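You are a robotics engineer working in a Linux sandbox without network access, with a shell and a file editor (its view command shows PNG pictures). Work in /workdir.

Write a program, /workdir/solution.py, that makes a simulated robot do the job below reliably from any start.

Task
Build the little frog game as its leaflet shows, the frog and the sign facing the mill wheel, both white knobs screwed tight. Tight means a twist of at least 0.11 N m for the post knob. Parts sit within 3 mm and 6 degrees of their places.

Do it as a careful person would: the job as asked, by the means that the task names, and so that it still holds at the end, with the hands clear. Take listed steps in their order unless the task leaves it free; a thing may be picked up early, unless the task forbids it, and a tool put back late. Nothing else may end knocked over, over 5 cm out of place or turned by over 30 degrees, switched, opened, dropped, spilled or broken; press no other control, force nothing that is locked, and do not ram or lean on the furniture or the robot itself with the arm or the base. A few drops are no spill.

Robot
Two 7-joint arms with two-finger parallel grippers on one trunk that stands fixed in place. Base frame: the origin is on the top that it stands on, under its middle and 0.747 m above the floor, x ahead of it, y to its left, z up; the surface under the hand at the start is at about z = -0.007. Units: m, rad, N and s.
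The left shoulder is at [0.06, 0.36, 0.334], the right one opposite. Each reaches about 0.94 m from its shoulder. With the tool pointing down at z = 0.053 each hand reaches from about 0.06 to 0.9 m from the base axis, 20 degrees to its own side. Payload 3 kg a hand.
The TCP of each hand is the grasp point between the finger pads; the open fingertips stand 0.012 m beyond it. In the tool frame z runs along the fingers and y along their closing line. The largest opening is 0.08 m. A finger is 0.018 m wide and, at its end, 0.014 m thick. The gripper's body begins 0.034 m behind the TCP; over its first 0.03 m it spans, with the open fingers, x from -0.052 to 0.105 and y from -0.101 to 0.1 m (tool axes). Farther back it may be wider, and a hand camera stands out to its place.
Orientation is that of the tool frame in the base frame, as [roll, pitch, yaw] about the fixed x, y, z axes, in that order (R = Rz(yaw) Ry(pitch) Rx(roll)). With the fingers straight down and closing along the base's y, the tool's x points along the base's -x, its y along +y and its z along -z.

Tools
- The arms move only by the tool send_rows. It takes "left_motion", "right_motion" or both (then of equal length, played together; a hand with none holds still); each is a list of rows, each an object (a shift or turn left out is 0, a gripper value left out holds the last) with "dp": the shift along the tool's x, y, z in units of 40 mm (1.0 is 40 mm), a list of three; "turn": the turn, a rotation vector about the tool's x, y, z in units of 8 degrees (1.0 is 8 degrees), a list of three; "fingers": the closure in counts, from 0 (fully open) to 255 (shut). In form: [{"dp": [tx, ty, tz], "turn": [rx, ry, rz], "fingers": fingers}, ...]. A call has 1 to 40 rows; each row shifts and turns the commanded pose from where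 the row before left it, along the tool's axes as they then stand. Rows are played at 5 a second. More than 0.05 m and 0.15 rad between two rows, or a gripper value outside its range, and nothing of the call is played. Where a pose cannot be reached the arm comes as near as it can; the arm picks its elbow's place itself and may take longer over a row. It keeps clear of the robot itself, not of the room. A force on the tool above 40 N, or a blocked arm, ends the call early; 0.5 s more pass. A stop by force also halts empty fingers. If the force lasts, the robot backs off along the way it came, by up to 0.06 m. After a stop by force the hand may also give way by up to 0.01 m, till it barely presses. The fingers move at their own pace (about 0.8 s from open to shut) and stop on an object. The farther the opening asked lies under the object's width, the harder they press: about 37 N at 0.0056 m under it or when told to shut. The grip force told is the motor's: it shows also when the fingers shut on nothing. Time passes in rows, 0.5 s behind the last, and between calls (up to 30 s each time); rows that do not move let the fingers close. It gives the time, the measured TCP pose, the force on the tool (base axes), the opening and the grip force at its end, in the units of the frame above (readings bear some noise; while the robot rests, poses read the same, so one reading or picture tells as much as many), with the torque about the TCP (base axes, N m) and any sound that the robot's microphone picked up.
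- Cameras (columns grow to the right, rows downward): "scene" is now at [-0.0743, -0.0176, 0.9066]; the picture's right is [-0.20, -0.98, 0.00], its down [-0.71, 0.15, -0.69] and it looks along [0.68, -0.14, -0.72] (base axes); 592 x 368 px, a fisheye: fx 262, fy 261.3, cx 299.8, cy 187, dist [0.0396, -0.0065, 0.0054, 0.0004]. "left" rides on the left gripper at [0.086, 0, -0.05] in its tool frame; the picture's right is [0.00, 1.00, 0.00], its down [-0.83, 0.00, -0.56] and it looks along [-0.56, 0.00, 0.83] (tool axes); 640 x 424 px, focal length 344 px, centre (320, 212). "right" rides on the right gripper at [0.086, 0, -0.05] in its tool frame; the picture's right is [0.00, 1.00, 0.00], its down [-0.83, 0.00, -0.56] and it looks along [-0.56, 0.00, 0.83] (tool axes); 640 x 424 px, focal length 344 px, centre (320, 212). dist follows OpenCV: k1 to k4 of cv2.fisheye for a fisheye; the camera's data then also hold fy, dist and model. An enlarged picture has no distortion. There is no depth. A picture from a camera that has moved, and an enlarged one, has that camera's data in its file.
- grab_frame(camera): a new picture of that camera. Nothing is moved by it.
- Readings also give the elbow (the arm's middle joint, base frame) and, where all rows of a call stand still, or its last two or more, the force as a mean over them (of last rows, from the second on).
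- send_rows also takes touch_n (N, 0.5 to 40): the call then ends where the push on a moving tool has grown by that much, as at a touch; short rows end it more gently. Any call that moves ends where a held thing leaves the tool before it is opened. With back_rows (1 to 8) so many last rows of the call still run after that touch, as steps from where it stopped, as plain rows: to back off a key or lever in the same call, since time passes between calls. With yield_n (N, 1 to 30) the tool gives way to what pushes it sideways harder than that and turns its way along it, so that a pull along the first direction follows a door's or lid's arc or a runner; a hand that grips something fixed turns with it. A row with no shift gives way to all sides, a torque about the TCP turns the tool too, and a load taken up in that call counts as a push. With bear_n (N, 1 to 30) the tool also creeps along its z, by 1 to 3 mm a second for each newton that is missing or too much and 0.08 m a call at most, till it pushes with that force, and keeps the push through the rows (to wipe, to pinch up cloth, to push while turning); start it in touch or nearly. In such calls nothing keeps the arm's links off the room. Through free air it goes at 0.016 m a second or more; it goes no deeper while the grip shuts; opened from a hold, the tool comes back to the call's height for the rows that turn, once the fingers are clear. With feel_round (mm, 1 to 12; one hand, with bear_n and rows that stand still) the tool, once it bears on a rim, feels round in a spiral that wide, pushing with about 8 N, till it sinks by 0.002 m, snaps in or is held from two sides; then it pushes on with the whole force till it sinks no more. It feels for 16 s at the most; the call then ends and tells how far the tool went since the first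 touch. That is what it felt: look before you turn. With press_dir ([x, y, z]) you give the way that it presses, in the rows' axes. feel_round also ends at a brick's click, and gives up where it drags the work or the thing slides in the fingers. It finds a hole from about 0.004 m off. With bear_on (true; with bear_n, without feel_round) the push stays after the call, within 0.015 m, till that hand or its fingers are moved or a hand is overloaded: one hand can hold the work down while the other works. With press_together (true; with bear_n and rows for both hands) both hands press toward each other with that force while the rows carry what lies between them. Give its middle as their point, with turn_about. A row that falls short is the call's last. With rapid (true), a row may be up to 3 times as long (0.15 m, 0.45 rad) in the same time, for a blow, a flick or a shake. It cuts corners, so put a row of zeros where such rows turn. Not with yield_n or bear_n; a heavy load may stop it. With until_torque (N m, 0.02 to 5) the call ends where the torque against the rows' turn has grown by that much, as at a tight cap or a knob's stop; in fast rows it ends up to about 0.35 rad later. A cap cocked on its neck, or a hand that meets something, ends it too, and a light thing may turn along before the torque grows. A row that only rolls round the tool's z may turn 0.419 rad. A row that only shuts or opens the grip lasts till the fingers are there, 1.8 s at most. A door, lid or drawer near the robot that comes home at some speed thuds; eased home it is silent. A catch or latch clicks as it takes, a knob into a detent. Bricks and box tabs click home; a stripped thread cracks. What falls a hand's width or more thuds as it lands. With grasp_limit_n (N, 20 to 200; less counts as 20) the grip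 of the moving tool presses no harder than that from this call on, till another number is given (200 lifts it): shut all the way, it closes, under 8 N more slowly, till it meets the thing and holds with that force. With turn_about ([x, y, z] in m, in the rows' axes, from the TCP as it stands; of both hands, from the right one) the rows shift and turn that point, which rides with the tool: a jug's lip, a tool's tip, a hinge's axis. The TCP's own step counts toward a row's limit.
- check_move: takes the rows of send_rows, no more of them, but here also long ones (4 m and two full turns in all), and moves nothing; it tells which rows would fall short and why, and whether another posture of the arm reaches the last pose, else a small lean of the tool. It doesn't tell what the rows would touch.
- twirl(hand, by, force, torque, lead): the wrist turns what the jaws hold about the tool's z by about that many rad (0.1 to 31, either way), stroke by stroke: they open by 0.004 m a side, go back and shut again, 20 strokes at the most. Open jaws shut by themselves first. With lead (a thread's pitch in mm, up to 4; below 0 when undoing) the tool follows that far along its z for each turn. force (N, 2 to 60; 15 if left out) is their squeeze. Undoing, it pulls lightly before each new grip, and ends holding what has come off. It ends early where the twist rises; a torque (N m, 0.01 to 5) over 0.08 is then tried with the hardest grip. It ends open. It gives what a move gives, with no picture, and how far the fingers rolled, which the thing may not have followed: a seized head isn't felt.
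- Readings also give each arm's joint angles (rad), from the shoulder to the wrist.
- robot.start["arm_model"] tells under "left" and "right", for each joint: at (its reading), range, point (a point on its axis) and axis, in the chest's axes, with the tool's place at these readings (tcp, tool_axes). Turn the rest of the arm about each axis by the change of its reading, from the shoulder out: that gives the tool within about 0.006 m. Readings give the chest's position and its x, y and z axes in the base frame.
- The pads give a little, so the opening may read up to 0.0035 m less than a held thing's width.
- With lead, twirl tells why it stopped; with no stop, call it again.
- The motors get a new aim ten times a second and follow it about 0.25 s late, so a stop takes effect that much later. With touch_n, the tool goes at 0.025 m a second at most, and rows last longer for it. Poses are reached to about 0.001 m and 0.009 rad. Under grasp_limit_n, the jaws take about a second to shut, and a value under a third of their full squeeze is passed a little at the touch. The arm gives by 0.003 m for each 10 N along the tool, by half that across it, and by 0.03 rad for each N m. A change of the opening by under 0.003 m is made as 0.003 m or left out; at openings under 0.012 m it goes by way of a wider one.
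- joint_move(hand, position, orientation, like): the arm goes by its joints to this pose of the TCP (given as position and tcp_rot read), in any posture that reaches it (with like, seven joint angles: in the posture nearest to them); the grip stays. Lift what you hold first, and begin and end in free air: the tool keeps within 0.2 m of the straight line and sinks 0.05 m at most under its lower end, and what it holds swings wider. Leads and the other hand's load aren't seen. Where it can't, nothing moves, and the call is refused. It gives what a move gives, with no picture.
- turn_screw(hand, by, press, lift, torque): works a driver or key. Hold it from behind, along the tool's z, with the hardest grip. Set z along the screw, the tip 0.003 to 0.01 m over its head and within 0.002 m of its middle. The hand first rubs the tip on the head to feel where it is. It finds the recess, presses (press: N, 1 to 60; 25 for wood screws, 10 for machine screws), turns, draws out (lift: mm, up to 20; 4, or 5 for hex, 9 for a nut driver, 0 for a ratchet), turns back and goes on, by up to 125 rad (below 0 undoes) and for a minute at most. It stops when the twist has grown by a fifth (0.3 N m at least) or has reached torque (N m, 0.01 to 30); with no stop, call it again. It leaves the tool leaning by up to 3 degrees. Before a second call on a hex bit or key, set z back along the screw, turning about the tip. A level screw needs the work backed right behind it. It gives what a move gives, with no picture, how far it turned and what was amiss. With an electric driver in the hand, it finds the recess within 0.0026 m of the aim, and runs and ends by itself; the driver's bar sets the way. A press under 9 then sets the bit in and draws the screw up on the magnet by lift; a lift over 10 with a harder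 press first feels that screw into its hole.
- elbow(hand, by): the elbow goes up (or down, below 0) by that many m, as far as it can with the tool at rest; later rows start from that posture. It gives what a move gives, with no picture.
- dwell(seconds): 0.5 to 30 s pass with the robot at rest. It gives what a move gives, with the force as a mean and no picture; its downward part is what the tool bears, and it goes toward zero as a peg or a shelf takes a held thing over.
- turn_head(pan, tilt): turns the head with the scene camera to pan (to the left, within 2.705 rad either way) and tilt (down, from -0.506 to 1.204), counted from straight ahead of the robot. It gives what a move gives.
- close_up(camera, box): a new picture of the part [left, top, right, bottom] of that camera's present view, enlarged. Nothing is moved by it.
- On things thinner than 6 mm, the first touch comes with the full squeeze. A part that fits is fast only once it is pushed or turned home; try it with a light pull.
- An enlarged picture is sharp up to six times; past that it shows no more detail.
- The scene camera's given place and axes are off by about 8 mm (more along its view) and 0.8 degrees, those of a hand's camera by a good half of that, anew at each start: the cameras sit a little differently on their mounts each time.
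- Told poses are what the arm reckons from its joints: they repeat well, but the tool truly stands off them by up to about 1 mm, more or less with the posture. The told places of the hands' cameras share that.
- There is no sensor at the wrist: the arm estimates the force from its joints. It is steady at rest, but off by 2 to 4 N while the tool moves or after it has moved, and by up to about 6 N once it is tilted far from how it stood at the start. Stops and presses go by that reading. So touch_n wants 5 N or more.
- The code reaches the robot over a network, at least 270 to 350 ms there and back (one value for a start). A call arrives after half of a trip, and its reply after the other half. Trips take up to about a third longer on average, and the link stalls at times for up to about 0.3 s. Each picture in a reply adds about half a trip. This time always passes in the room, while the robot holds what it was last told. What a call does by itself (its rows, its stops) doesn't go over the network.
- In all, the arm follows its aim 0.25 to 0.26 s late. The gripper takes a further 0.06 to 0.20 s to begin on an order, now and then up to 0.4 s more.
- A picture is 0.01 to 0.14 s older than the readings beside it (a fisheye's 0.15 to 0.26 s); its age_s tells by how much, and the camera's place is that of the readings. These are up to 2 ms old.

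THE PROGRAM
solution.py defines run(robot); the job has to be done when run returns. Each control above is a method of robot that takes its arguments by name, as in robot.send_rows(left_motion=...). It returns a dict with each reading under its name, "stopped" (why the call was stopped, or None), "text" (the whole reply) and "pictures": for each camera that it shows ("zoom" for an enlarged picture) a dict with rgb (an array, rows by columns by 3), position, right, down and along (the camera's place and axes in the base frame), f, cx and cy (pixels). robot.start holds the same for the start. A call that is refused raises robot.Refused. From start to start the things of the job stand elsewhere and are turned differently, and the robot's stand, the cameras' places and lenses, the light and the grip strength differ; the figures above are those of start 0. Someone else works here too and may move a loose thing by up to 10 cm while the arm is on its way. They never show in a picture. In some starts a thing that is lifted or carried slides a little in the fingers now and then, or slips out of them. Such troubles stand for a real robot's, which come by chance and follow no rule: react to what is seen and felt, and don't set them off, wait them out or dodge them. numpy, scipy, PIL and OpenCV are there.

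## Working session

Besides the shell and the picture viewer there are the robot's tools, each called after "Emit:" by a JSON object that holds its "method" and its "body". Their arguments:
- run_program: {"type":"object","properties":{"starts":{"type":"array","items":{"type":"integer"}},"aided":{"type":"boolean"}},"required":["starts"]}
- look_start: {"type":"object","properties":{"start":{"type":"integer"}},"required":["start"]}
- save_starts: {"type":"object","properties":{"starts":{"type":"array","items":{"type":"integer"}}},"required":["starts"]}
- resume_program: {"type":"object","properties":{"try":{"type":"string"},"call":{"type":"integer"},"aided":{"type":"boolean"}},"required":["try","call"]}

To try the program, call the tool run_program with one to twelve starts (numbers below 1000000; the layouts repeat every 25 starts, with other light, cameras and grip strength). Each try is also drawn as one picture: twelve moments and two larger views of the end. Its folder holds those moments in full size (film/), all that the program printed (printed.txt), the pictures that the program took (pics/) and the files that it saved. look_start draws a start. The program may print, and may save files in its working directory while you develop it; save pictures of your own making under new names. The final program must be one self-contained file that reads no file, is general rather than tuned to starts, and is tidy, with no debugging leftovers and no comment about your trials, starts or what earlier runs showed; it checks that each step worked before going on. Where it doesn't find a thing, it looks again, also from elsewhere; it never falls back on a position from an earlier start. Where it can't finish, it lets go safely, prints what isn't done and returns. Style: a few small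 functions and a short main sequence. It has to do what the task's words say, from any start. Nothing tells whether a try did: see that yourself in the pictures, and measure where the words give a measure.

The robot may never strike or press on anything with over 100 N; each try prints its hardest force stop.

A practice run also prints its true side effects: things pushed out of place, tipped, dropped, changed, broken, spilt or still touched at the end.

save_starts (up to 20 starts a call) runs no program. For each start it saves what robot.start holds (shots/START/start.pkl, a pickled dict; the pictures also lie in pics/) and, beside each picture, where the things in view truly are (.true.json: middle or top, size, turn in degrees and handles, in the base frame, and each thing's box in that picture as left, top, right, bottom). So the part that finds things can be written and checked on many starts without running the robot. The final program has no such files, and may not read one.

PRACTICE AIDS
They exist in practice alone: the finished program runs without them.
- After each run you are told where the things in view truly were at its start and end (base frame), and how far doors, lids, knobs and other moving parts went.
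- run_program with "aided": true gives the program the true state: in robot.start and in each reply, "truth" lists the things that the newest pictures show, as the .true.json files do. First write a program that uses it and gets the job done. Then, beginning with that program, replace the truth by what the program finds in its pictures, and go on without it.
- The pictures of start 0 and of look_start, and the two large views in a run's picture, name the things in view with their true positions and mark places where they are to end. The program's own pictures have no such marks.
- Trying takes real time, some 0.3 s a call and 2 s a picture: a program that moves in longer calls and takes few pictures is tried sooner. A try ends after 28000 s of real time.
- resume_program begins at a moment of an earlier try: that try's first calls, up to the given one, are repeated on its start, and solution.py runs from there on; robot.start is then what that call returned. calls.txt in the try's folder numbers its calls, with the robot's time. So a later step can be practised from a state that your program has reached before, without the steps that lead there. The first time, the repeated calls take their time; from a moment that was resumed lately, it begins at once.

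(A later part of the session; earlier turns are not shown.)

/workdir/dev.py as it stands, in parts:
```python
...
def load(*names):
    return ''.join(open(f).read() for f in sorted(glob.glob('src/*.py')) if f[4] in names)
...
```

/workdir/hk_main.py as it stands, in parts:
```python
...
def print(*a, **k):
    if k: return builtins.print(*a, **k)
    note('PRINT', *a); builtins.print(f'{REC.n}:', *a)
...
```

Emit:
{"method": "run_program", "body": {"starts": [100,101,102,103,105,106,112,113,116,120,121,122]}}

```text
start 100: the program ran to its end; ended at 1472 s after 691 calls; force stops 0; side effects: none; picture: runs/025_start100/film.png
truly, at the start (base frame, m): frog game case middle [0.376, 0.093, 0.081], turned -92.0 degrees; sign panel middle [0.456, 0.361, 0.06], turned -92.0 degrees; side panel middle [0.336, 0.365, 0.025], turned -92.0 degrees; side panel middle [0.396, 0.363, 0.025], turned -92.0 degrees; brass frog middle [0.461, -0.109, 0.031], turned -87.0 degrees; brass bridge middle [0.332, -0.147, 0.025], turned -114.0 degrees; brass bridge middle [0.341, -0.279, 0.012], turned 108.0 degrees; mill wheel middle [0.401, -0.167, 0.027], turned -87.0 degrees; brass sun middle [0.474, -0.219, 0.038], turned -87.0 degrees; post knob middle [0.314, -0.073, 0.021], turned 88.0 degrees; post knob middle [0.449, -0.284, 0.016], turned 179.0 degrees; pump piston leaflet middle [0.679, -0.188, 0.128], turned -92.0 degrees; frog game leaflet middle [0.685, 0.401, 0.128], turned -92.0 degrees; figure board middle [0.406, -0.167, 0.015], turned -87.0 degrees; panel rack middle [0.396, 0.363, 0.007], turned -92.0 degrees
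truly, at the end (base frame, m): frog game case middle [0.375, 0.091, 0.081], turned -93.0 degrees; sign panel middle [0.482, 0.087, 0.111], turned -93.0 degrees; side panel middle [0.37, -0.027, 0.076], turned 177.0 degrees; side panel middle [0.379, 0.209, 0.076], turned -3.0 degrees; brass frog middle [0.407, 0.089, 0.082], turned -93.0 degrees; brass bridge middle [0.317, 0.023, 0.076], turned -93.0 degrees; brass bridge middle [0.323, 0.163, 0.076], turned -93.0 degrees; mill wheel middle [0.32, 0.093, 0.078], turned -93.0 degrees; brass sun middle [0.482, 0.087, 0.187], turned -93.0 degrees; post knob middle [0.488, 0.204, 0.172], turned 66.0 degrees; post knob middle [0.477, -0.032, 0.172], turned -178.0 degrees
The bridge is no longer in its seat.
The frog game is built.

start 101: the program ran to its end; ended at 1368 s after 622 calls; force stops 0; side effects: none; picture: runs/025_start101/film.png
truly, at the start (base frame, m): frog game case middle [0.317, -0.026, 0.08], turned -86.0 degrees; sign panel middle [0.428, 0.245, 0.059], turned -89.0 degrees; side panel middle [0.308, 0.243, 0.024], turned -89.0 degrees; side panel middle [0.397, 0.247, 0.024], turned -89.0 degrees; brass frog middle [0.441, -0.259, 0.03], turned -87.0 degrees; brass bridge middle [0.323, -0.234, 0.024], turned -43.0 degrees; brass bridge middle [0.318, -0.375, 0.024], turned -87.0 degrees; mill wheel middle [0.38, -0.317, 0.026], turned -87.0 degrees; brass sun middle [0.453, -0.368, 0.037], turned -87.0 degrees; post knob middle [0.298, -0.319, 0.02], turned -174.0 degrees; post knob middle [0.4, -0.387, 0.02], turned 77.0 degrees; figure board middle [0.386, -0.317, 0.014], turned -87.0 degrees; frog game leaflet middle [0.613, 0.274, 0.127], turned -92.0 degrees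; pump piston leaflet middle [0.678, -0.292, 0.127], turned -89.0 degrees
truly, at the end (base frame, m): frog game case middle [0.316, -0.026, 0.08], turned -86.0 degrees; sign panel middle [0.424, -0.019, 0.11], turned -86.0 degrees; side panel middle [0.325, -0.143, 0.075], turned -176.0 degrees; side panel middle [0.309, 0.092, 0.075], turned -176.0 degrees; brass frog middle [0.349, -0.024, 0.081], turned -87.0 degrees; brass bridge middle [0.267, -0.1, 0.075], turned -86.0 degrees; brass bridge middle [0.257, 0.04, 0.075], turned -86.0 degrees; mill wheel middle [0.261, -0.03, 0.077], turned -86.0 degrees; brass sun middle [0.425, -0.019, 0.186], turned -86.0 degrees; post knob middle [0.416, 0.099, 0.171], turned 180.0 degrees; post knob middle [0.432, -0.136, 0.171], turned 174.0 degrees
Trouble: the knob is not where it was seen.
The frog game is built.

start 102: the program ran to its end; ended at 2049 s after 887 calls; force stops 0; side effects: none; picture: runs/025_start102/film.png
truly, at the start (base frame, m): frog game case middle [0.316, 0.041, 0.081], turned -90.0 degrees; sign panel middle [0.394, 0.314, 0.059], turned -90.0 degrees; side panel middle [0.274, 0.313, 0.024], turned -90.0 degrees; side panel middle [0.367, 0.291, 0.024], turned 88.0 degrees; brass frog middle [0.381, -0.174, 0.031], turned -88.0 degrees; brass bridge middle [0.25, -0.218, 0.025], turned 142.0 degrees; brass bridge middle [0.26, -0.324, 0.02], turned 95.0 degrees; mill wheel middle [0.32, -0.231, 0.027], turned -88.0 degrees; brass sun middle [0.392, -0.284, 0.037], turned -88.0 degrees; post knob middle [0.318, -0.153, 0.02], turned -88.0 degrees; post knob middle [0.213, -0.277, 0.016], turned -92.0 degrees; pump piston leaflet middle [0.595, -0.243, 0.128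], turned -93.0 degrees; frog game leaflet middle [0.595, 0.277, 0.128], turned -94.0 degrees; figure board middle [0.325, -0.231, 0.014], turned -88.0 degrees; panel rack middle [0.334, 0.314, 0.007], turned -90.0 degrees
truly, at the end (base frame, m): frog game case middle [0.316, 0.041, 0.081], turned -90.0 degrees; sign panel middle [0.425, 0.039, 0.11], turned -91.0 degrees; side panel middle [0.316, -0.077, 0.075], turned 180.0 degrees; side panel middle [0.317, 0.159, 0.075], turned 180.0 degrees; brass frog middle [0.349, 0.041, 0.082], turned -91.0 degrees; brass bridge middle [0.261, -0.029, 0.076], turned 90.0 degrees; brass bridge middle [0.262, 0.111, 0.076], turned 90.0 degrees; mill wheel middle [0.261, 0.041, 0.078], turned -90.0 degrees; brass sun middle [0.425, 0.039, 0.186], turned 89.0 degrees; post knob middle [0.424, -0.077, 0.172], turned -77.0 degrees; post knob middle [0.425, 0.159, 0.172], turned -38.0 degrees
Trouble: the frog hangs askew in the fingers.
Trouble: the frog slipped from the fingers.
Trouble: the fingers missed the bridge.
Trouble: the fingers met something on their way to the bridge.
Trouble: the sign slipped from the fingers.
The frog game is built.

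start 103: the program ran to its end; ended at 1552 s after 683 calls; force stops 0; side effects: none; picture: runs/025_start103/film.png
truly, at the start (base frame, m): frog game case middle [0.268, 0.02, 0.076], turned -167.0 degrees; sign panel middle [0.373, 0.296, 0.055], turned -84.0 degrees; side panel middle [0.254, 0.283, 0.02], turned -84.0 degrees; side panel middle [0.313, 0.289, 0.02], turned -84.0 degrees; brass frog middle [0.48, -0.188, 0.023], turned -14.0 degrees; brass bridge middle [0.338, -0.148, 0.007], turned 94.0 degrees; brass bridge middle [0.282, -0.363, 0.011], turned -179.0 degrees; mill wheel middle [0.367, -0.238, 0.022], turned -84.0 degrees; brass sun middle [0.444, -0.285, 0.033], turned -84.0 degrees; post knob middle [0.369, -0.179, 0.016], turned 0.0 degrees; post knob middle [0.402, -0.337, 0.016], turned 174.0 degrees; frog game leaflet middle [0.549, 0.248, 0.123], turned -90.0 degrees; pump piston leaflet middle [0.676, -0.213, 0.123], turned -84.0 degrees; figure board middle [0.373, -0.237, 0.01], turned -84.0 degrees
truly, at the end (base frame, m): frog game case middle [0.268, 0.019, 0.076], turned -167.0 degrees; sign panel middle [0.292, -0.086, 0.106], turned -167.0 degrees; side panel middle [0.153, -0.007, 0.071], turned -77.0 degrees; side panel middle [0.383, 0.045, 0.071], turned 103.0 degrees; brass frog middle [0.276, -0.013, 0.077], turned -168.0 degrees; brass bridge middle [0.324, 0.088, 0.071], turned 13.0 degrees; brass bridge middle [0.187, 0.057, 0.071], turned -167.0 degrees; mill wheel middle [0.256, 0.072, 0.073], turned -167.0 degrees; brass sun middle [0.292, -0.086, 0.182], turned -167.0 degrees; post knob middle [0.408, -0.059, 0.167], turned -91.0 degrees; post knob middle [0.178, -0.113,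 0.167], turned -79.0 degrees
Trouble: the knob on its post is out of reach.
The frog game is built.

start 105: the program ran to its end; ended at 1457 s after 630 calls; force stops 0; side effects: none; picture: runs/025_start105/film.png
truly, at the start (base frame, m): frog game case middle [0.313, 0.101, 0.082], turned -170.0 degrees; sign panel middle [0.401, 0.375, 0.06], turned -83.0 degrees; side panel middle [0.282, 0.36, 0.025], turned -83.0 degrees; side panel middle [0.341, 0.368, 0.025], turned -83.0 degrees; brass frog middle [0.471, -0.097, 0.032], turned -129.0 degrees; brass bridge middle [0.316, -0.083, 0.026], turned 106.0 degrees; brass bridge middle [0.28, -0.191, 0.021], turned -24.0 degrees; mill wheel middle [0.378, -0.161, 0.027], turned -85.0 degrees; brass sun middle [0.453, -0.21, 0.038], turned -85.0 degrees; post knob middle [0.371, -0.084, 0.021], turned -85.0 degrees; post knob middle [0.386, -0.239, 0.021], turned -85.0 degrees; frog game leaflet middle [0.56, 0.329, 0.129], turned -87.0 degrees; pump piston leaflet middle [0.686, -0.142, 0.129], turned -85.0 degrees; figure board middle [0.383, -0.161, 0.015], turned -85.0 degrees; panel rack middle [0.341, 0.368, 0.008], turned -83.0 degrees
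truly, at the end (base frame, m): frog game case middle [0.313, 0.1, 0.082], turned -170.0 degrees; sign panel middle [0.332, -0.006, 0.111], turned -170.0 degrees; side panel middle [0.197, 0.08, 0.076], turned 100.0 degrees; side panel middle [0.429, 0.122, 0.076], turned 100.0 degrees; brass frog middle [0.319, 0.068, 0.083], turned -171.0 degrees; brass bridge middle [0.234, 0.143, 0.077], turned -170.0 degrees; brass bridge middle [0.373, 0.166, 0.077], turned -170.0 degrees; mill wheel middle [0.304, 0.154, 0.078], turned 10.0 degrees; brass sun middle [0.332, -0.006, 0.187], turned -170.0 degrees; post knob middle [0.448, 0.014, 0.172], turned -152.0 degrees; post knob middle [0.215, -0.026, 0.172], turned -7.0 degrees
The frog game is built.

start 106: the program ran to its end; ended at 1396 s after 590 calls; force stops 1, the hardest at 40 N; side effects: none; picture: runs/025_start106/film.png
truly, at the start (base frame, m): frog game case middle [0.317, -0.002, 0.079], turned -80.0 degrees; sign panel middle [0.388, 0.284, 0.058], turned -82.0 degrees; side panel middle [0.269, 0.268, 0.023], turned -82.0 degrees; side panel middle [0.303, 0.258, 0.023], turned -86.0 degrees; brass frog middle [0.443, -0.202, 0.029], turned -76.0 degrees; brass bridge middle [0.274, -0.186, 0.023], turned -23.0 degrees; brass bridge middle [0.264, -0.31, 0.023], turned 94.0 degrees; mill wheel middle [0.348, -0.266, 0.025], turned -88.0 degrees; brass sun middle [0.42, -0.319, 0.036], turned -88.0 degrees; post knob middle [0.346, -0.188, 0.019], turned -88.0 degrees; post knob middle [0.299, -0.384, 0.015], turned 155.0 degrees; frog game leaflet middle [0.583, 0.297, 0.126], turned -86.0 degrees; pump piston leaflet middle [0.67, -0.237, 0.126], turned -84.0 degrees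; figure board middle [0.353, -0.266, 0.013], turned -88.0 degrees; panel rack middle [0.328, 0.276, 0.005], turned -82.0 degrees
truly, at the end (base frame, m): frog game case middle [0.318, -0.002, 0.079], turned -81.0 degrees; sign panel middle [0.424, 0.016, 0.109], turned -81.0 degrees; side panel middle [0.338, -0.118, 0.074], turned -170.0 degrees; side panel middle [0.299, 0.114, 0.074], turned -171.0 degrees; brass frog middle [0.35, 0.003, 0.08], turned -81.0 degrees; brass bridge middle [0.275, -0.081, 0.074], turned -80.0 degrees; brass bridge middle [0.252, 0.057, 0.074], turned -80.0 degrees; mill wheel middle [0.264, -0.012, 0.076], turned -81.0 degrees; brass sun middle [0.424, 0.015, 0.185], turned -81.0 degrees; post knob middle [0.443, -0.101, 0.17], turned -109.0 degrees; post knob middle [0.405, 0.132, 0.17], turned 148.0 degrees
The frog game is built.

start 112: the program ran to its end; ended at 1578 s after 724 calls; force stops 0; side effects: none; picture: runs/025_start112/film.png
truly, at the start (base frame, m): frog game case middle [0.387, 0.025, 0.078], turned -1.0 degrees; sign panel middle [0.427, 0.292, 0.057], turned -94.0 degrees; side panel middle [0.307, 0.3, 0.022], turned -94.0 degrees; side panel middle [0.367, 0.296, 0.022], turned -94.0 degrees; brass frog middle [0.439, -0.193, 0.028], turned 87.0 degrees; brass bridge middle [0.334, -0.169, 0.022], turned -99.0 degrees; brass bridge middle [0.29, -0.294, 0.022], turned 83.0 degrees; mill wheel middle [0.389, -0.234, 0.024], turned -99.0 degrees; brass sun middle [0.45, -0.299, 0.035], turned -99.0 degrees; post knob middle [0.402, -0.157, 0.018], turned -99.0 degrees; post knob middle [0.383, -0.352, 0.014], turned -5.0 degrees; pump piston leaflet middle [0.66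, -0.258, 0.125], turned -93.0 degrees; frog game leaflet middle [0.658, 0.351, 0.125], turned -89.0 degrees; figure board middle [0.394, -0.235, 0.012], turned -99.0 degrees; panel rack middle [0.367, 0.296, 0.004], turned -94.0 degrees
truly, at the end (base frame, m): frog game case middle [0.386, 0.026, 0.078], turned -1.0 degrees; sign panel middle [0.387, 0.134, 0.108], turned -1.0 degrees; side panel middle [0.504, 0.025, 0.073], turned -91.0 degrees; side panel middle [0.268, 0.028, 0.073], turned -91.0 degrees; brass frog middle [0.386, 0.059, 0.079], turned -2.0 degrees; brass bridge middle [0.455, -0.03, 0.073], turned 179.0 degrees; brass bridge middle [0.315, -0.028, 0.073], turned -1.0 degrees; mill wheel middle [0.385, -0.028, 0.075], turned 0.0 degrees; brass sun middle [0.387, 0.134, 0.184], turned -1.0 degrees; post knob middle [0.505, 0.133, 0.169], turned -49.0 degrees; post knob middle [0.269, 0.136, 0.169], turned 43.0 degrees
Trouble: the frog hangs askew in the fingers.
Trouble: the frog slipped from the fingers.
Trouble: the mill wheel slipped from the fingers.
Trouble: the mill wheel does not sit right.
Trouble: the bridge slipped from the fingers.
The frog game is built.

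start 113: the program ran to its end; ended at 1456 s after 661 calls; force stops 0; side effects: none; picture: runs/025_start113/film.png
truly, at the start (base frame, m): frog game case middle [0.324, 0.102, 0.077], turned -84.0 degrees; sign panel middle [0.371, 0.388, 0.056], turned -83.0 degrees; side panel middle [0.252, 0.373, 0.021], turned -83.0 degrees; side panel middle [0.312, 0.38, 0.021], turned -83.0 degrees; brass frog middle [0.473, -0.076, 0.024], turned 54.0 degrees; brass bridge middle [0.29, -0.1, 0.021], turned -84.0 degrees; brass bridge middle [0.354, -0.243, 0.021], turned -147.0 degrees; mill wheel middle [0.36, -0.148, 0.023], turned -84.0 degrees; brass sun middle [0.435, -0.195, 0.034], turned -84.0 degrees; post knob middle [0.352, -0.07, 0.017], turned -84.0 degrees; post knob middle [0.486, -0.237, 0.013], turned 178.0 degrees; pump piston leaflet middle [0.668, -0.125, 0.124], turned -84.0 degrees; frog game leaflet middle [0.589, 0.476, 0.124], turned -89.0 degrees; figure board middle [0.365, -0.147, 0.011], turned -84.0 degrees
truly, at the end (base frame, m): frog game case middle [0.324, 0.101, 0.077], turned -84.0 degrees; sign panel middle [0.431, 0.113, 0.107], turned -84.0 degrees; side panel middle [0.337, -0.016, 0.072], turned -174.0 degrees; side panel middle [0.311, 0.219, 0.072], turned -174.0 degrees; brass frog middle [0.357, 0.104, 0.078], turned -84.0 degrees; brass bridge middle [0.277, 0.026, 0.072], turned -84.0 degrees; brass bridge middle [0.263, 0.166, 0.072], turned -84.0 degrees; mill wheel middle [0.27, 0.095, 0.074], turned -84.0 degrees; brass sun middle [0.431, 0.114, 0.183], turned -84.0 degrees; post knob middle [0.444, -0.005, 0.168], turned -91.0 degrees; post knob middle [0.42, 0.23, 0.168], turned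 -123.0 degrees; frog game leaflet middle [0.589, 0.476, 0.124], turned -89.0 degrees
The frog game is built.

start 116: the program ran to its end; ended at 1686 s after 769 calls; force stops 0; side effects: none; picture: runs/025_start116/film.png
truly, at the start (base frame, m): frog game case middle [0.341, 0.071, 0.081], turned -92.0 degrees; sign panel middle [0.441, 0.331, 0.059], turned -94.0 degrees; side panel middle [0.322, 0.338, 0.024], turned -94.0 degrees; side panel middle [0.382, 0.335, 0.024], turned -94.0 degrees; brass frog middle [0.408, -0.151, 0.031], turned -96.0 degrees; brass bridge middle [0.262, -0.183, 0.011], turned 161.0 degrees; brass bridge middle [0.25, -0.267, 0.025], turned 64.0 degrees; mill wheel middle [0.339, -0.198, 0.027], turned -96.0 degrees; brass sun middle [0.403, -0.261, 0.037], turned -96.0 degrees; post knob middle [0.326, -0.104, 0.02], turned 150.0 degrees; post knob middle [0.454, -0.23, 0.016], turned 100.0 degrees; pump piston leaflet middle [0.651, -0.223, 0.128], turned -94.0 degrees; frog game leaflet middle [0.623, 0.322, 0.128], turned -87.0 degrees; figure board middle [0.345, -0.199, 0.014], turned -96.0 degrees; panel rack middle [0.382, 0.335, 0.007], turned -94.0 degrees
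truly, at the end (base frame, m): frog game case middle [0.341, 0.07, 0.081], turned -92.0 degrees; sign panel middle [0.449, 0.067, 0.11], turned -92.0 degrees; side panel middle [0.338, -0.047, 0.075], turned 178.0 degrees; side panel middle [0.346, 0.189, 0.075], turned 178.0 degrees; brass frog middle [0.374, 0.07, 0.082], turned -92.0 degrees; brass bridge middle [0.289, 0.142, 0.076], turned -92.0 degrees; brass bridge middle [0.284, 0.002, 0.076], turned 88.0 degrees; mill wheel middle [0.287, 0.072, 0.078], turned -92.0 degrees; brass sun middle [0.449, 0.067, 0.186], turned -92.0 degrees; post knob middle [0.453, 0.185, 0.172], turned 124.0 degrees; post knob middle [0.445, -0.051, 0.172], turned 158.0 degrees
Trouble: the bridge is not where it was seen.
Trouble: the bridge slipped from the fingers.
The frog game is built.

start 120: the program ran to its end; ended at 1424 s after 630 calls; force stops 0; side effects: none; picture: runs/025_start120/film.png
truly, at the start (base frame, m): frog game case middle [0.327, -0.002, 0.082], turned -82.0 degrees; sign panel middle [0.387, 0.275, 0.06], turned -86.0 degrees; side panel middle [0.267, 0.267, 0.025], turned -86.0 degrees; side panel middle [0.327, 0.271, 0.025], turned -86.0 degrees; brass frog middle [0.459, -0.242, 0.032], turned -94.0 degrees; brass bridge middle [0.329, -0.245, 0.026], turned 141.0 degrees; brass bridge middle [0.313, -0.361, 0.012], turned -13.0 degrees; mill wheel middle [0.392, -0.292, 0.028], turned -94.0 degrees; brass sun middle [0.458, -0.352, 0.038], turned -94.0 degrees; post knob middle [0.398, -0.214, 0.021], turned -94.0 degrees; post knob middle [0.387, -0.37, 0.021], turned -94.0 degrees; pump piston leaflet middle [0.67, -0.242, 0.129], turned -85.0 degrees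; figure board middle [0.397, -0.293, 0.015], turned -94.0 degrees; frog game leaflet middle [0.579, 0.27, 0.129], turned -94.0 degrees
truly, at the end (base frame, m): frog game case middle [0.326, -0.002, 0.082], turned -82.0 degrees; sign panel middle [0.434, 0.012, 0.111], turned -82.0 degrees; side panel middle [0.344, -0.119, 0.076], turned -172.0 degrees; side panel middle [0.31, 0.115, 0.076], turned -172.0 degrees; brass frog middle [0.359, 0.002, 0.083], turned -83.0 degrees; brass bridge middle [0.282, -0.079, 0.077], turned 98.0 degrees; brass bridge middle [0.262, 0.059, 0.077], turned -82.0 degrees; mill wheel middle [0.273, -0.01, 0.079], turned -82.0 degrees; brass sun middle [0.434, 0.012, 0.187], turned -82.0 degrees; post knob middle [0.45, -0.104, 0.172], turned -96.0 degrees; post knob middle [0.417, 0.13, 0.172], turned -35.0 degrees
The frog game is built.

start 121: the program ran to its end; ended at 1349 s after 581 calls; force stops 0; side effects: none; picture: runs/025_start121/film.png
truly, at the start (base frame, m): frog game case middle [0.284, 0.027, 0.085], turned -86.0 degrees; sign panel middle [0.416, 0.294, 0.064], turned -91.0 degrees; side panel middle [0.296, 0.296, 0.029], turned -91.0 degrees; side panel middle [0.356, 0.295, 0.029], turned -91.0 degrees; brass frog middle [0.408, -0.203, 0.035], turned -89.0 degrees; brass bridge middle [0.283, -0.186, 0.029], turned -25.0 degrees; brass bridge middle [0.279, -0.337, 0.029], turned -93.0 degrees; mill wheel middle [0.346, -0.259, 0.031], turned -89.0 degrees; brass sun middle [0.417, -0.313, 0.042], turned -89.0 degrees; post knob middle [0.345, -0.181, 0.025], turned -89.0 degrees; post knob middle [0.332, -0.325, 0.025], turned 46.0 degrees; pump piston leaflet middle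 [0.653, -0.248, 0.132], turned -91.0 degrees; figure board middle [0.351, -0.259, 0.019], turned -89.0 degrees; frog game leaflet middle [0.614, 0.358, 0.132], turned -101.0 degrees; panel rack middle [0.356, 0.295, 0.011], turned -91.0 degrees
truly, at the end (base frame, m): frog game case middle [0.284, 0.027, 0.085], turned -86.0 degrees; sign panel middle [0.392, 0.033, 0.115], turned -86.0 degrees; side panel middle [0.293, -0.09, 0.08], turned -176.0 degrees; side panel middle [0.275, 0.145, 0.08], turned 4.0 degrees; brass frog middle [0.317, 0.029, 0.086], turned -87.0 degrees; brass bridge middle [0.234, -0.047, 0.08], turned -86.0 degrees; brass bridge middle [0.224, 0.092, 0.08], turned 94.0 degrees; mill wheel middle [0.23, 0.023, 0.082], turned -86.0 degrees; brass sun middle [0.392, 0.033, 0.191], turned -86.0 degrees; post knob middle [0.4, -0.084, 0.176], turned -91.0 degrees; post knob middle [0.384, 0.152, 0.176], turned 84.0 degrees
The frog game is built.

start 122: the program ran to its end; ended at 1641 s after 713 calls; force stops 0; side effects: none; picture: runs/025_start122/film.png
truly, at the start (base frame, m): frog game case middle [0.272, 0.014, 0.082], turned -87.0 degrees; sign panel middle [0.345, 0.287, 0.06], turned -87.0 degrees; side panel middle [0.225, 0.28, 0.025], turned -87.0 degrees; side panel middle [0.285, 0.284, 0.025], turned -87.0 degrees; brass frog middle [0.386, -0.205, 0.032], turned -48.0 degrees; brass bridge middle [0.237, -0.158, 0.015], turned 149.0 degrees; brass bridge middle [0.174, -0.232, 0.003], turned 29.0 degrees; mill wheel middle [0.31, -0.246, 0.028], turned -87.0 degrees; brass sun middle [0.383, -0.297, 0.038], turned -87.0 degrees; post knob middle [0.306, -0.168, 0.021], turned -87.0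 degrees; post knob middle [0.315, -0.324, 0.021], turned -87.0 degrees; pump piston leaflet middle [0.619, -0.238, 0.129], turned -87.0 degrees; figure board middle [0.315, -0.245, 0.015], turned -87.0 degrees; frog game leaflet middle [0.539, 0.295, 0.129], turned -80.0 degrees
truly, at the end (base frame, m): frog game case middle [0.272, 0.014, 0.082], turned -86.0 degrees; sign panel middle [0.379, 0.02, 0.111], turned -86.0 degrees; side panel middle [0.279, -0.104, 0.076], turned 4.0 degrees; side panel middle [0.266, 0.132, 0.076], turned -176.0 degrees; brass frog middle [0.305, 0.016, 0.083], turned -87.0 degrees; brass bridge middle [0.213, 0.08, 0.077], turned -86.0 degrees; brass bridge middle [0.222, -0.06, 0.077], turned -87.0 degrees; mill wheel middle [0.218, 0.01, 0.079], turned -86.0 degrees; brass sun middle [0.38, 0.021, 0.187], turned -86.0 degrees; post knob middle [0.373, 0.138, 0.172], turned -78.0 degrees; post knob middle [0.387, -0.097, 0.172], turned -58.0 degrees
Trouble: the mill wheel does not sit right.
The frog game is built.
```

```bash
cd /workdir && cp solution.py final_025.py && ls runs/025_start100 && cat runs/025_start100/printed.txt | head -20 && grep -n -i twirl runs/025_start100/calls.txt | cut -c1-400
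```

```text
calls.txt
film
film.png
pics
printed.txt
solution.py
The bridge is no longer in its seat.
The frog game is built.
494:494 921.0 s twirl
496:496 964.9 s twirl
498:498 1017.9 s twirl
500:500 1043.7 s twirl
502:502 1057.6 s twirl
552:552 1187.1 s twirl
554:554 1239.6 s twirl
556:556 1291.2 s twirl
558:558 1316.7 s twirl
560:560 1330.7 s twirl
```

View /workdir/runs/025_start102/film.png

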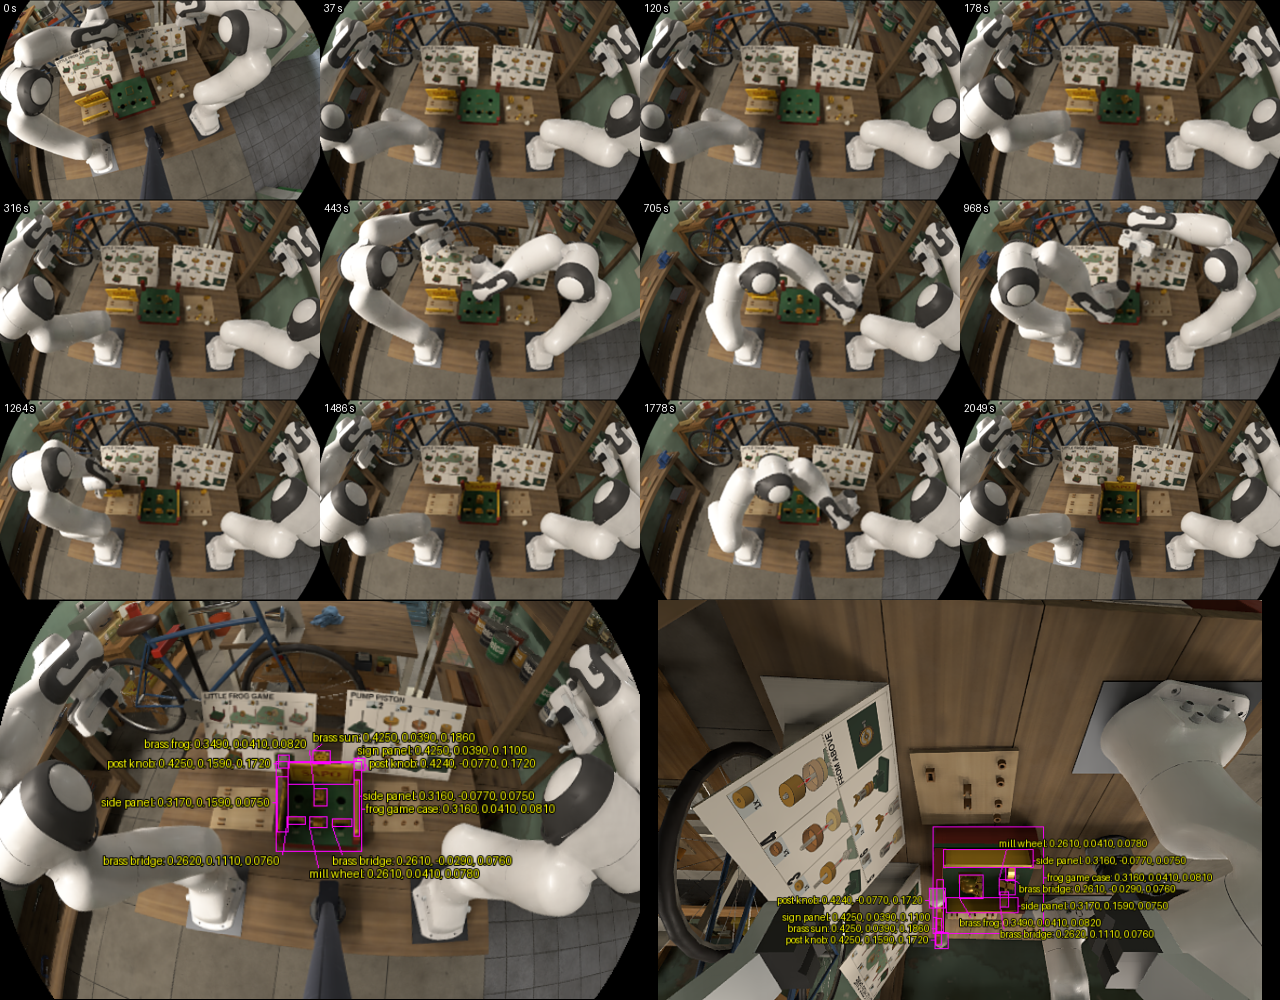

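```bash
cd /workdir && cat > chk25.py <<'E'
import numpy as np
# order: case, sign, side, side, frog, bridge, bridge, wheel, sun, knob, knob  (x,y,z mm, turn)
D={
100:"375 91 81 -93;482 87 111 -93;370 -27 76 177;379 209 76 -3;407 89 82 -93;317 23 76 -93;323 163 76 -93;320 93 78 -93;482 87 187 -93;488 204 172 0;477 -32 172 0",
101:"316 -26 80 -86;424 -19 110 -86;325 -143 75 -176;309 92 75 -176;349 -24 81 -87;267 -100 75 -86;257 40 75 -86;261 -30 77 -86;425 -19 186 -86;416 99 171 0;432 -136 171 0",
102:"316 41 81 -90;425 39 110 -91;316 -77 75 180;317 159 75 180;349 41 82 -91;261 -29 76 90;262 111 76 90;261 41 78 -90;425 39 186 89;424 -77 172 0;425 159 172 0",
103:"268 19 76 -167;292 -86 106 -167;153 -7 71 -77;383 45 71 103;276 -13 77 -168;324 88 71 13;187 57 71 -167;256 72 73 -167;292 -86 182 -167;408 -59 167 0;178 -113 167 0",
105:"313 100 82 -170;332 -6 111 -170;197 80 76 100;429 122 76 100;319 68 83 -171;234 143 77 -170;373 166 77 -170;304 154 78 10;332 -6 187 -170;448 14 172 0;215 -26 172 0",
106:"318 -2 79 -81;424 16 109 -81;338 -118 74 -170;299 114 74 -171;350 3 80 -81;275 -81 74 -80;252 57 74 -80;264 -12 76 -81;424 15 185 -81;443 -101 170 0;405 132 170 0",
112:"386 26 78 -1;387 134 108 -1;504 25 73 -91;268 28 73 -91;386 59 79 -2;455 -30 73 179;315 -28 73 -1;385 -28 75 0;387 134 184 -1;505 133 169 0;269 136 169 0",
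113:"324 101 77 -84;431 113 107 -84;337 -16 72 -174;311 219 72 -174;357 104 78 -84;277 26 72 -84;263 166 72 -84;270 95 74 -84;431 114 183 -84;444 -5 168 0;420 230 168 0",
116:"341 70 81 -92;449 67 110 -92;338 -47 75 178;346 189 75 178;374 70 82 -92;289 142 76 -92;284 2 76 88;287 72 78 -92;449 67 186 -92;453 185 172 0;445 -51 172 0",
120:"326 -2 82 -82;434 12 111 -82;344 -119 76 -172;310 115 76 -172;359 2 83 -83;282 -79 77 98;262 59 77 -82;273 -10 79 -82;434 12 187 -82;450 -104 172 0;417 130 172 0",
121:"284 27 85 -86;392 33 115 -86;293 -90 80 -176;275 145 80 4;317 29 86 -87;234 -47 80 -86;224 92 80 94;230 23 82 -86;392 33 191 -86;400 -84 176 0;384 152 176 0",
122:"272 14 82 -86;379 20 111 -86;279 -104 76 4;266 132 76 -176;305 16 83 -87;213 80 77 -86;222 -60 77 -87;218 10 79 -86;380 21 187 -86;373 138 172 0;387 -97 172 0"}
N="sign side side frog bridge bridge wheel sun knob knob".split()
G=dict(sign=(0,108,29.5,0,360),side=(118,0,-5.5,90,180),frog=(0,33,1,0,360),bridge=(70,-55,-5,0,180),wheel=(0,-55,-3.2,0,180),sun=(0,108,105.5,0,180),knob=(118,108,90.7,0,0))
for s,t in D.items():
    a=np.array([r.split() for r in t.split(';')],float); c=a[0]; th=np.radians(c[3]); R=np.array([[np.cos(th),np.sin(th)],[-np.sin(th),np.cos(th)]])
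    out=[]
    for n,p in zip(N,a[1:]):
        x,y=R@(p[:2]-c[:2]); g=G[n]
        d=np.linalg.norm([abs(x)-g[0],y-g[1],p[2]-c[2]-g[2]]); an=abs((p[3]-c[3]-g[3]+g[4]/2)%g[4]-g[4]/2) if g[4] else 0
        out.append((d,an,n))
    print(s,'worst place %.1f mm (%s), worst turn %.0f deg'%(max(out)[0],max(out)[2],max(o[1] for o in out)))
E
python chk25.py; for s in 100 101 102 103 105 106 112 113 116 120 121 122; do echo -n "$s: "; grep twirl runs/025_start$s/calls.txt | awk '{printf "%s@%d ",$1,$2}'; echo; done; ls runs/025_start100/film | tail -4
```

```text
100 worst place 2.2 mm (side), worst turn 0 deg
101 worst place 1.5 mm (sun), worst turn 1 deg
102 worst place 2.3 mm (sun), worst turn 1 deg
103 worst place 1.0 mm (knob), worst turn 1 deg
105 worst place 1.6 mm (side), worst turn 1 deg
106 worst place 1.7 mm (side), worst turn 1 deg
112 worst place 1.4 mm (knob), worst turn 1 deg
113 worst place 1.8 mm (sun), worst turn 0 deg
116 worst place 1.5 mm (side), worst turn 0 deg
120 worst place 1.7 mm (side), worst turn 1 deg
121 worst place 1.6 mm (sun), worst turn 1 deg
122 worst place 2.3 mm (side), worst turn 1 deg
100: 494@921 496@964 498@1017 500@1043 502@1057 552@1187 554@1239 556@1291 558@1316 560@1330 
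101: 517@921 519@966 521@1018 523@1045 525@1058 574@1188 576@1240 578@1293 580@1319 582@1333 
102: 780@1580 782@1632 784@1685 786@1711 788@1725 840@1875 842@1919 844@1971 846@1997 848@2011 
103: 576@1077 578@1126 580@1182 582@1212 584@1225 636@1372 638@1424 640@1477 642@1502 644@1516 
105: 526@994 528@1047 530@1099 532@1125 534@1141 583@1286 585@1340 587@1384 589@1410 591@1423 
106: 484@938 486@983 488@1037 490@1062 492@1076 543@1224 545@1269 547@1322 549@1349 551@1363 
112: 619@1114 621@1169 623@1223 625@1240 627@1263 677@1393 679@1447 681@1502 683@1528 685@1543 
113: 556@1013 558@1064 560@1116 562@1132 564@1154 614@1282 616@1333 618@1383 620@1408 622@1422 
116: 664@1233 666@1285 668@1338 670@1365 672@1379 721@1508 723@1560 725@1613 727@1639 729@1653 
120: 523@982 525@1033 527@1083 529@1108 531@1121 582@1251 584@1301 586@1352 588@1377 590@1389 
121: 477@907 479@957 481@1008 483@1033 485@1046 534@1184 536@1226 538@1277 540@1302 542@1315 
122: 608@1183 610@1237 612@1290 614@1316 616@1330 665@1466 667@1511 669@1564 671@1591 673@1606 
08_829s.png
09_1073s.png
10_1317s.png
11_1472s.png
```

```bash
cd /workdir && python - <<'E'
import pickle,glob
d=pickle.load(open('runs/024_start49/log.pkl','rb'))
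for e in d['log']:
    if e[1]=='twirl':
        r=e[3]; print(e[0],e[2],'|',r.get('stopped'),'|',(r.get('text') or '')[:260].replace('\n',' '))
E
for s in 106 100 103; do grep -v -E "close_up|check_move|send_rows$|twirl$" runs/025_start$s/calls.txt | head -8; done
```

```text
490 {'hand': 'right', 'by': 12, 'force': 15, 'torque': 0.2, 'lead': 1.0} | None | time_s: 902.3 left_position: [0.5839, 0.0944, 0.3728] left_tcp_rot: [-3.138, 0.491, 0.876] left_ft_force: [-0.6, 1.4, 0.0] left_mean force: [-0.63, 1.39, 0.0] left_ft_torque: [-0.14, 0.04, 0.1] left_grip_width: 0.0799 left_gripper_force: 0.1 left_joint angles:
492 {'hand': 'right', 'by': 12, 'force': 15, 'torque': 0.2, 'lead': 1.0} | None | time_s: 946.1 left_position: [0.5839, 0.0944, 0.3728] left_tcp_rot: [-3.138, 0.491, 0.876] left_ft_force: [-0.5, 1.4, 0.0] left_mean force: [-0.55, 1.36, 0.04] left_ft_torque: [-0.13, 0.04, 0.1] left_grip_width: 0.0799 left_gripper_force: 0.0 left_joint angles
494 {'hand': 'right', 'by': 12, 'force': 15, 'torque': 0.2, 'lead': 1.0} | None | time_s: 998.7 left_position: [0.5839, 0.0944, 0.3728] left_tcp_rot: [-3.138, 0.491, 0.876] left_ft_force: [-0.7, 1.5, 0.0] left_mean force: [-0.59, 1.47, 0.01] left_ft_torque: [-0.14, 0.04, 0.11] left_grip_width: 0.0799 left_gripper_force: 0.1 left_joint angle
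496 {'hand': 'right', 'by': 12, 'force': 15, 'torque': 0.2, 'lead': 1.0} | the twist at the wrist rose to the torque asked for | time_s: 1023.6 left_position: [0.5839, 0.0944, 0.3728] left_tcp_rot: [-3.138, 0.491, 0.876] left_ft_force: [-0.6, 1.5, 0.1] left_mean force: [-0.61, 1.5, 0.05] left_ft_torque: [-0.16, 0.05, 0.12] left_grip_width: 0.0799 left_gripper_force: 0.0 left_joint angle
498 {'hand': 'right', 'by': 12, 'force': 15, 'torque': 0.2, 'lead': 1.0} | the twist at the wrist rose to the torque asked for | time_s: 1037.4 left_position: [0.5839, 0.0944, 0.3728] left_tcp_rot: [-3.138, 0.491, 0.876] left_ft_force: [-0.7, 1.6, 0.1] left_mean force: [-0.62, 1.53, 0.11] left_ft_torque: [-0.15, 0.05, 0.12] left_grip_width: 0.0799 left_gripper_force: 0.2 left_joint angl
547 {'hand': 'left', 'by': 12, 'force': 15, 'torque': 0.2, 'lead': 1.0} | None | time_s: 1176.3 left_position: [0.4587, 0.1685, 0.181] left_tcp_rot: [-3.14, 0.005, 2.086] left_ft_force: [2.8, 0.2, -0.5] left_mean force: [2.86, 0.21, -0.5] left_ft_torque: [-0.09, 0.31, -0.1] left_grip_width: 0.0482 left_gripper_force: 0.0 left_joint angles:
549 {'hand': 'left', 'by': 12, 'force': 15, 'torque': 0.2, 'lead': 1.0} | None | time_s: 1220.0 left_position: [0.4589, 0.1685, 0.1805] left_tcp_rot: [3.131, 0.002, -0.492] left_ft_force: [1.6, 0.2, 0.6] left_mean force: [1.57, 0.1, 0.7] left_ft_torque: [0.0, 0.27, 0.07] left_grip_width: 0.0482 left_gripper_force: 0.2 left_joint angles: [0
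551 {'hand': 'left', 'by': 12, 'force': 15, 'torque': 0.2, 'lead': 1.0} | None | time_s: 1272.6 left_position: [0.4594, 0.1683, 0.1804] left_tcp_rot: [3.138, 0.009, 0.073] left_ft_force: [2.5, 0.8, -1.8] left_mean force: [2.54, 0.81, -1.82] left_ft_torque: [-0.12, 0.31, 0.08] left_grip_width: 0.0479 left_gripper_force: 0.0 left_joint angle
553 {'hand': 'left', 'by': 12, 'force': 15, 'torque': 0.2, 'lead': 1.0} | the twist at the wrist rose to the torque asked for | time_s: 1307.0 left_position: [0.4591, 0.1687, 0.1821] left_tcp_rot: [-3.126, -0.004, 2.34] left_ft_force: [0.8, 0.8, -0.2] left_mean force: [0.75, 0.78, -0.13] left_ft_torque: [-0.11, 0.06, 0.02] left_grip_width: 0.0475 left_gripper_force: 0.0 left_joint angl
555 {'hand': 'left', 'by': 12, 'force': 15, 'torque': 0.2, 'lead': 1.0} | the twist at the wrist rose to the torque asked for | time_s: 1320.8 left_position: [0.459, 0.1685, 0.1833] left_tcp_rot: [-3.126, -0.002, 2.218] left_ft_force: [1.4, -0.9, -1.0] left_mean force: [1.44, -0.98, -0.93] left_ft_torque: [0.12, 0.11, 0.09] left_grip_width: 0.0475 left_gripper_force: 0.0 left_joint ang
1 1.4 s turn_head
4 10.8 s grab_frame
79 185.3 s elbow
81 192.8 s elbow
95 247.7 s elbow
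126 289.4 s elbow
128 296.7 s elbow
140 317.3 s elbow
1 1.2 s turn_head
4 9.7 s grab_frame
77 160.8 s elbow
79 168.6 s elbow
91 193.1 s elbow
122 237.3 s elbow
124 244.0 s elbow
136 263.6 s elbow
1 1.4 s turn_head
4 10.6 s grab_frame
79 183.6 s elbow
81 190.8 s elbow
95 218.5 s elbow
127 269.1 s elbow
148 306.4 s elbow
172 335.0 s elbow
```

```bash
cd /workdir && sed -n '560,691p' runs/025_start100/calls.txt | awk '{k=$4; if(k!=p){if(p)printf "%s x%d (%s) | ",p,n,f; n=0; f=$1"@"$2} n++; p=k} END{printf "%s x%d (%s)\n",p,n,f}'; ls runs/025_start100/pics | wc -l; ls runs/025_start100/pics | tail -6; grep -i -E "force|stop" runs/025_start106/calls.txt | head
```

```text
twirl x1 (560@1330.7) | send_rows x1 (561@1332.3) | close_up x3 (562@1332.6) | send_rows x3 (565@1337.5) | close_up x10 (568@1345.6) | check_move x1 (578@1351.3) | send_rows x2 (579@1352.3) | check_move x1 (581@1357.0) | send_rows x2 (582@1358.0) | close_up x3 (584@1362.6) | send_rows x2 (587@1368.1) | close_up x31 (589@1372.7) | check_move x1 (620@1395.2) | send_rows x1 (621@1396.7) | close_up x2 (622@1397.0) | send_rows x1 (624@1403.3) | elbow x1 (625@1405.1) | close_up x1 (626@1405.4) | send_rows x1 (627@1407.5) | close_up x1 (628@1407.8) | send_rows x5 (629@1411.3) | elbow x1 (634@1419.7) | check_move x1 (635@1420.1) | send_rows x3 (636@1421.1) | close_up x3 (639@1426.7) | send_rows x1 (642@1429.7) | close_up x3 (643@1430.0) | send_rows x2 (646@1432.3) | close_up x3 (648@1434.2) | send_rows x3 (651@1437.3) | close_up x3 (654@1441.1) | send_rows x2 (657@1446.6) | elbow x1 (659@1453.6) | send_rows x1 (660@1455.2) | close_up x31 (661@1455.5)
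698
742_zoom.json
742_zoom.png
743_zoom.json
743_zoom.png
744_zoom.json
744_zoom.png
```

View /workdir/runs/025_start100/film.png

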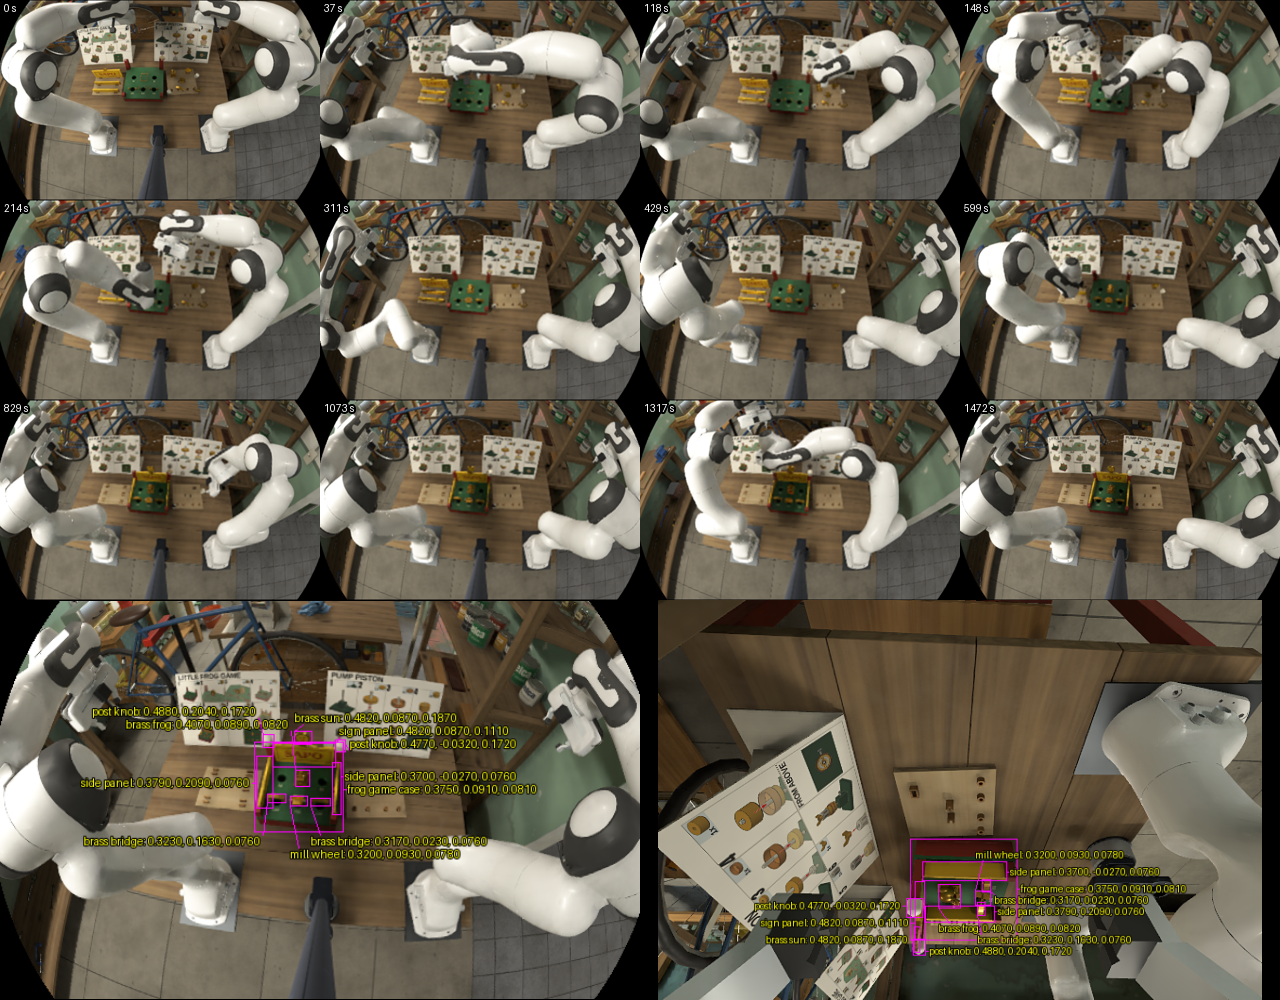

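```bash
cd /workdir && python - <<'E'
import glob,json,re
from PIL import Image
r='runs/025_start100'
calls=[l.split() for l in open(r+'/calls.txt')]
cu=[int(c[0]) for c in calls if len(c)>3 and c[3]=='close_up']
z=sorted(glob.glob(r+'/pics/*_zoom.png'))
print(len(cu),len(z))
m=dict(zip(cu[::-1],z[::-1]))
import numpy as np
sel=[575,576,577,584,585,586,626,628,654,655,656]
W=Image.new('RGB',(4*420,3*300))
for i,c in enumerate(sel):
    im=Image.open(m[c]); im.thumbnail((420,300)); W.paste(im,((i%4)*420,(i//4)*300)); print(c,m[c])
W.save('v/b100.png')
E
```

```text
345 345
575 runs/025_start100/pics/626_zoom.png
576 runs/025_start100/pics/627_zoom.png
577 runs/025_start100/pics/628_zoom.png
584 runs/025_start100/pics/635_zoom.png
585 runs/025_start100/pics/636_zoom.png
586 runs/025_start100/pics/637_zoom.png
626 runs/025_start100/pics/678_zoom.png
628 runs/025_start100/pics/680_zoom.png
654 runs/025_start100/pics/706_zoom.png
655 runs/025_start100/pics/707_zoom.png
656 runs/025_start100/pics/708_zoom.png
```

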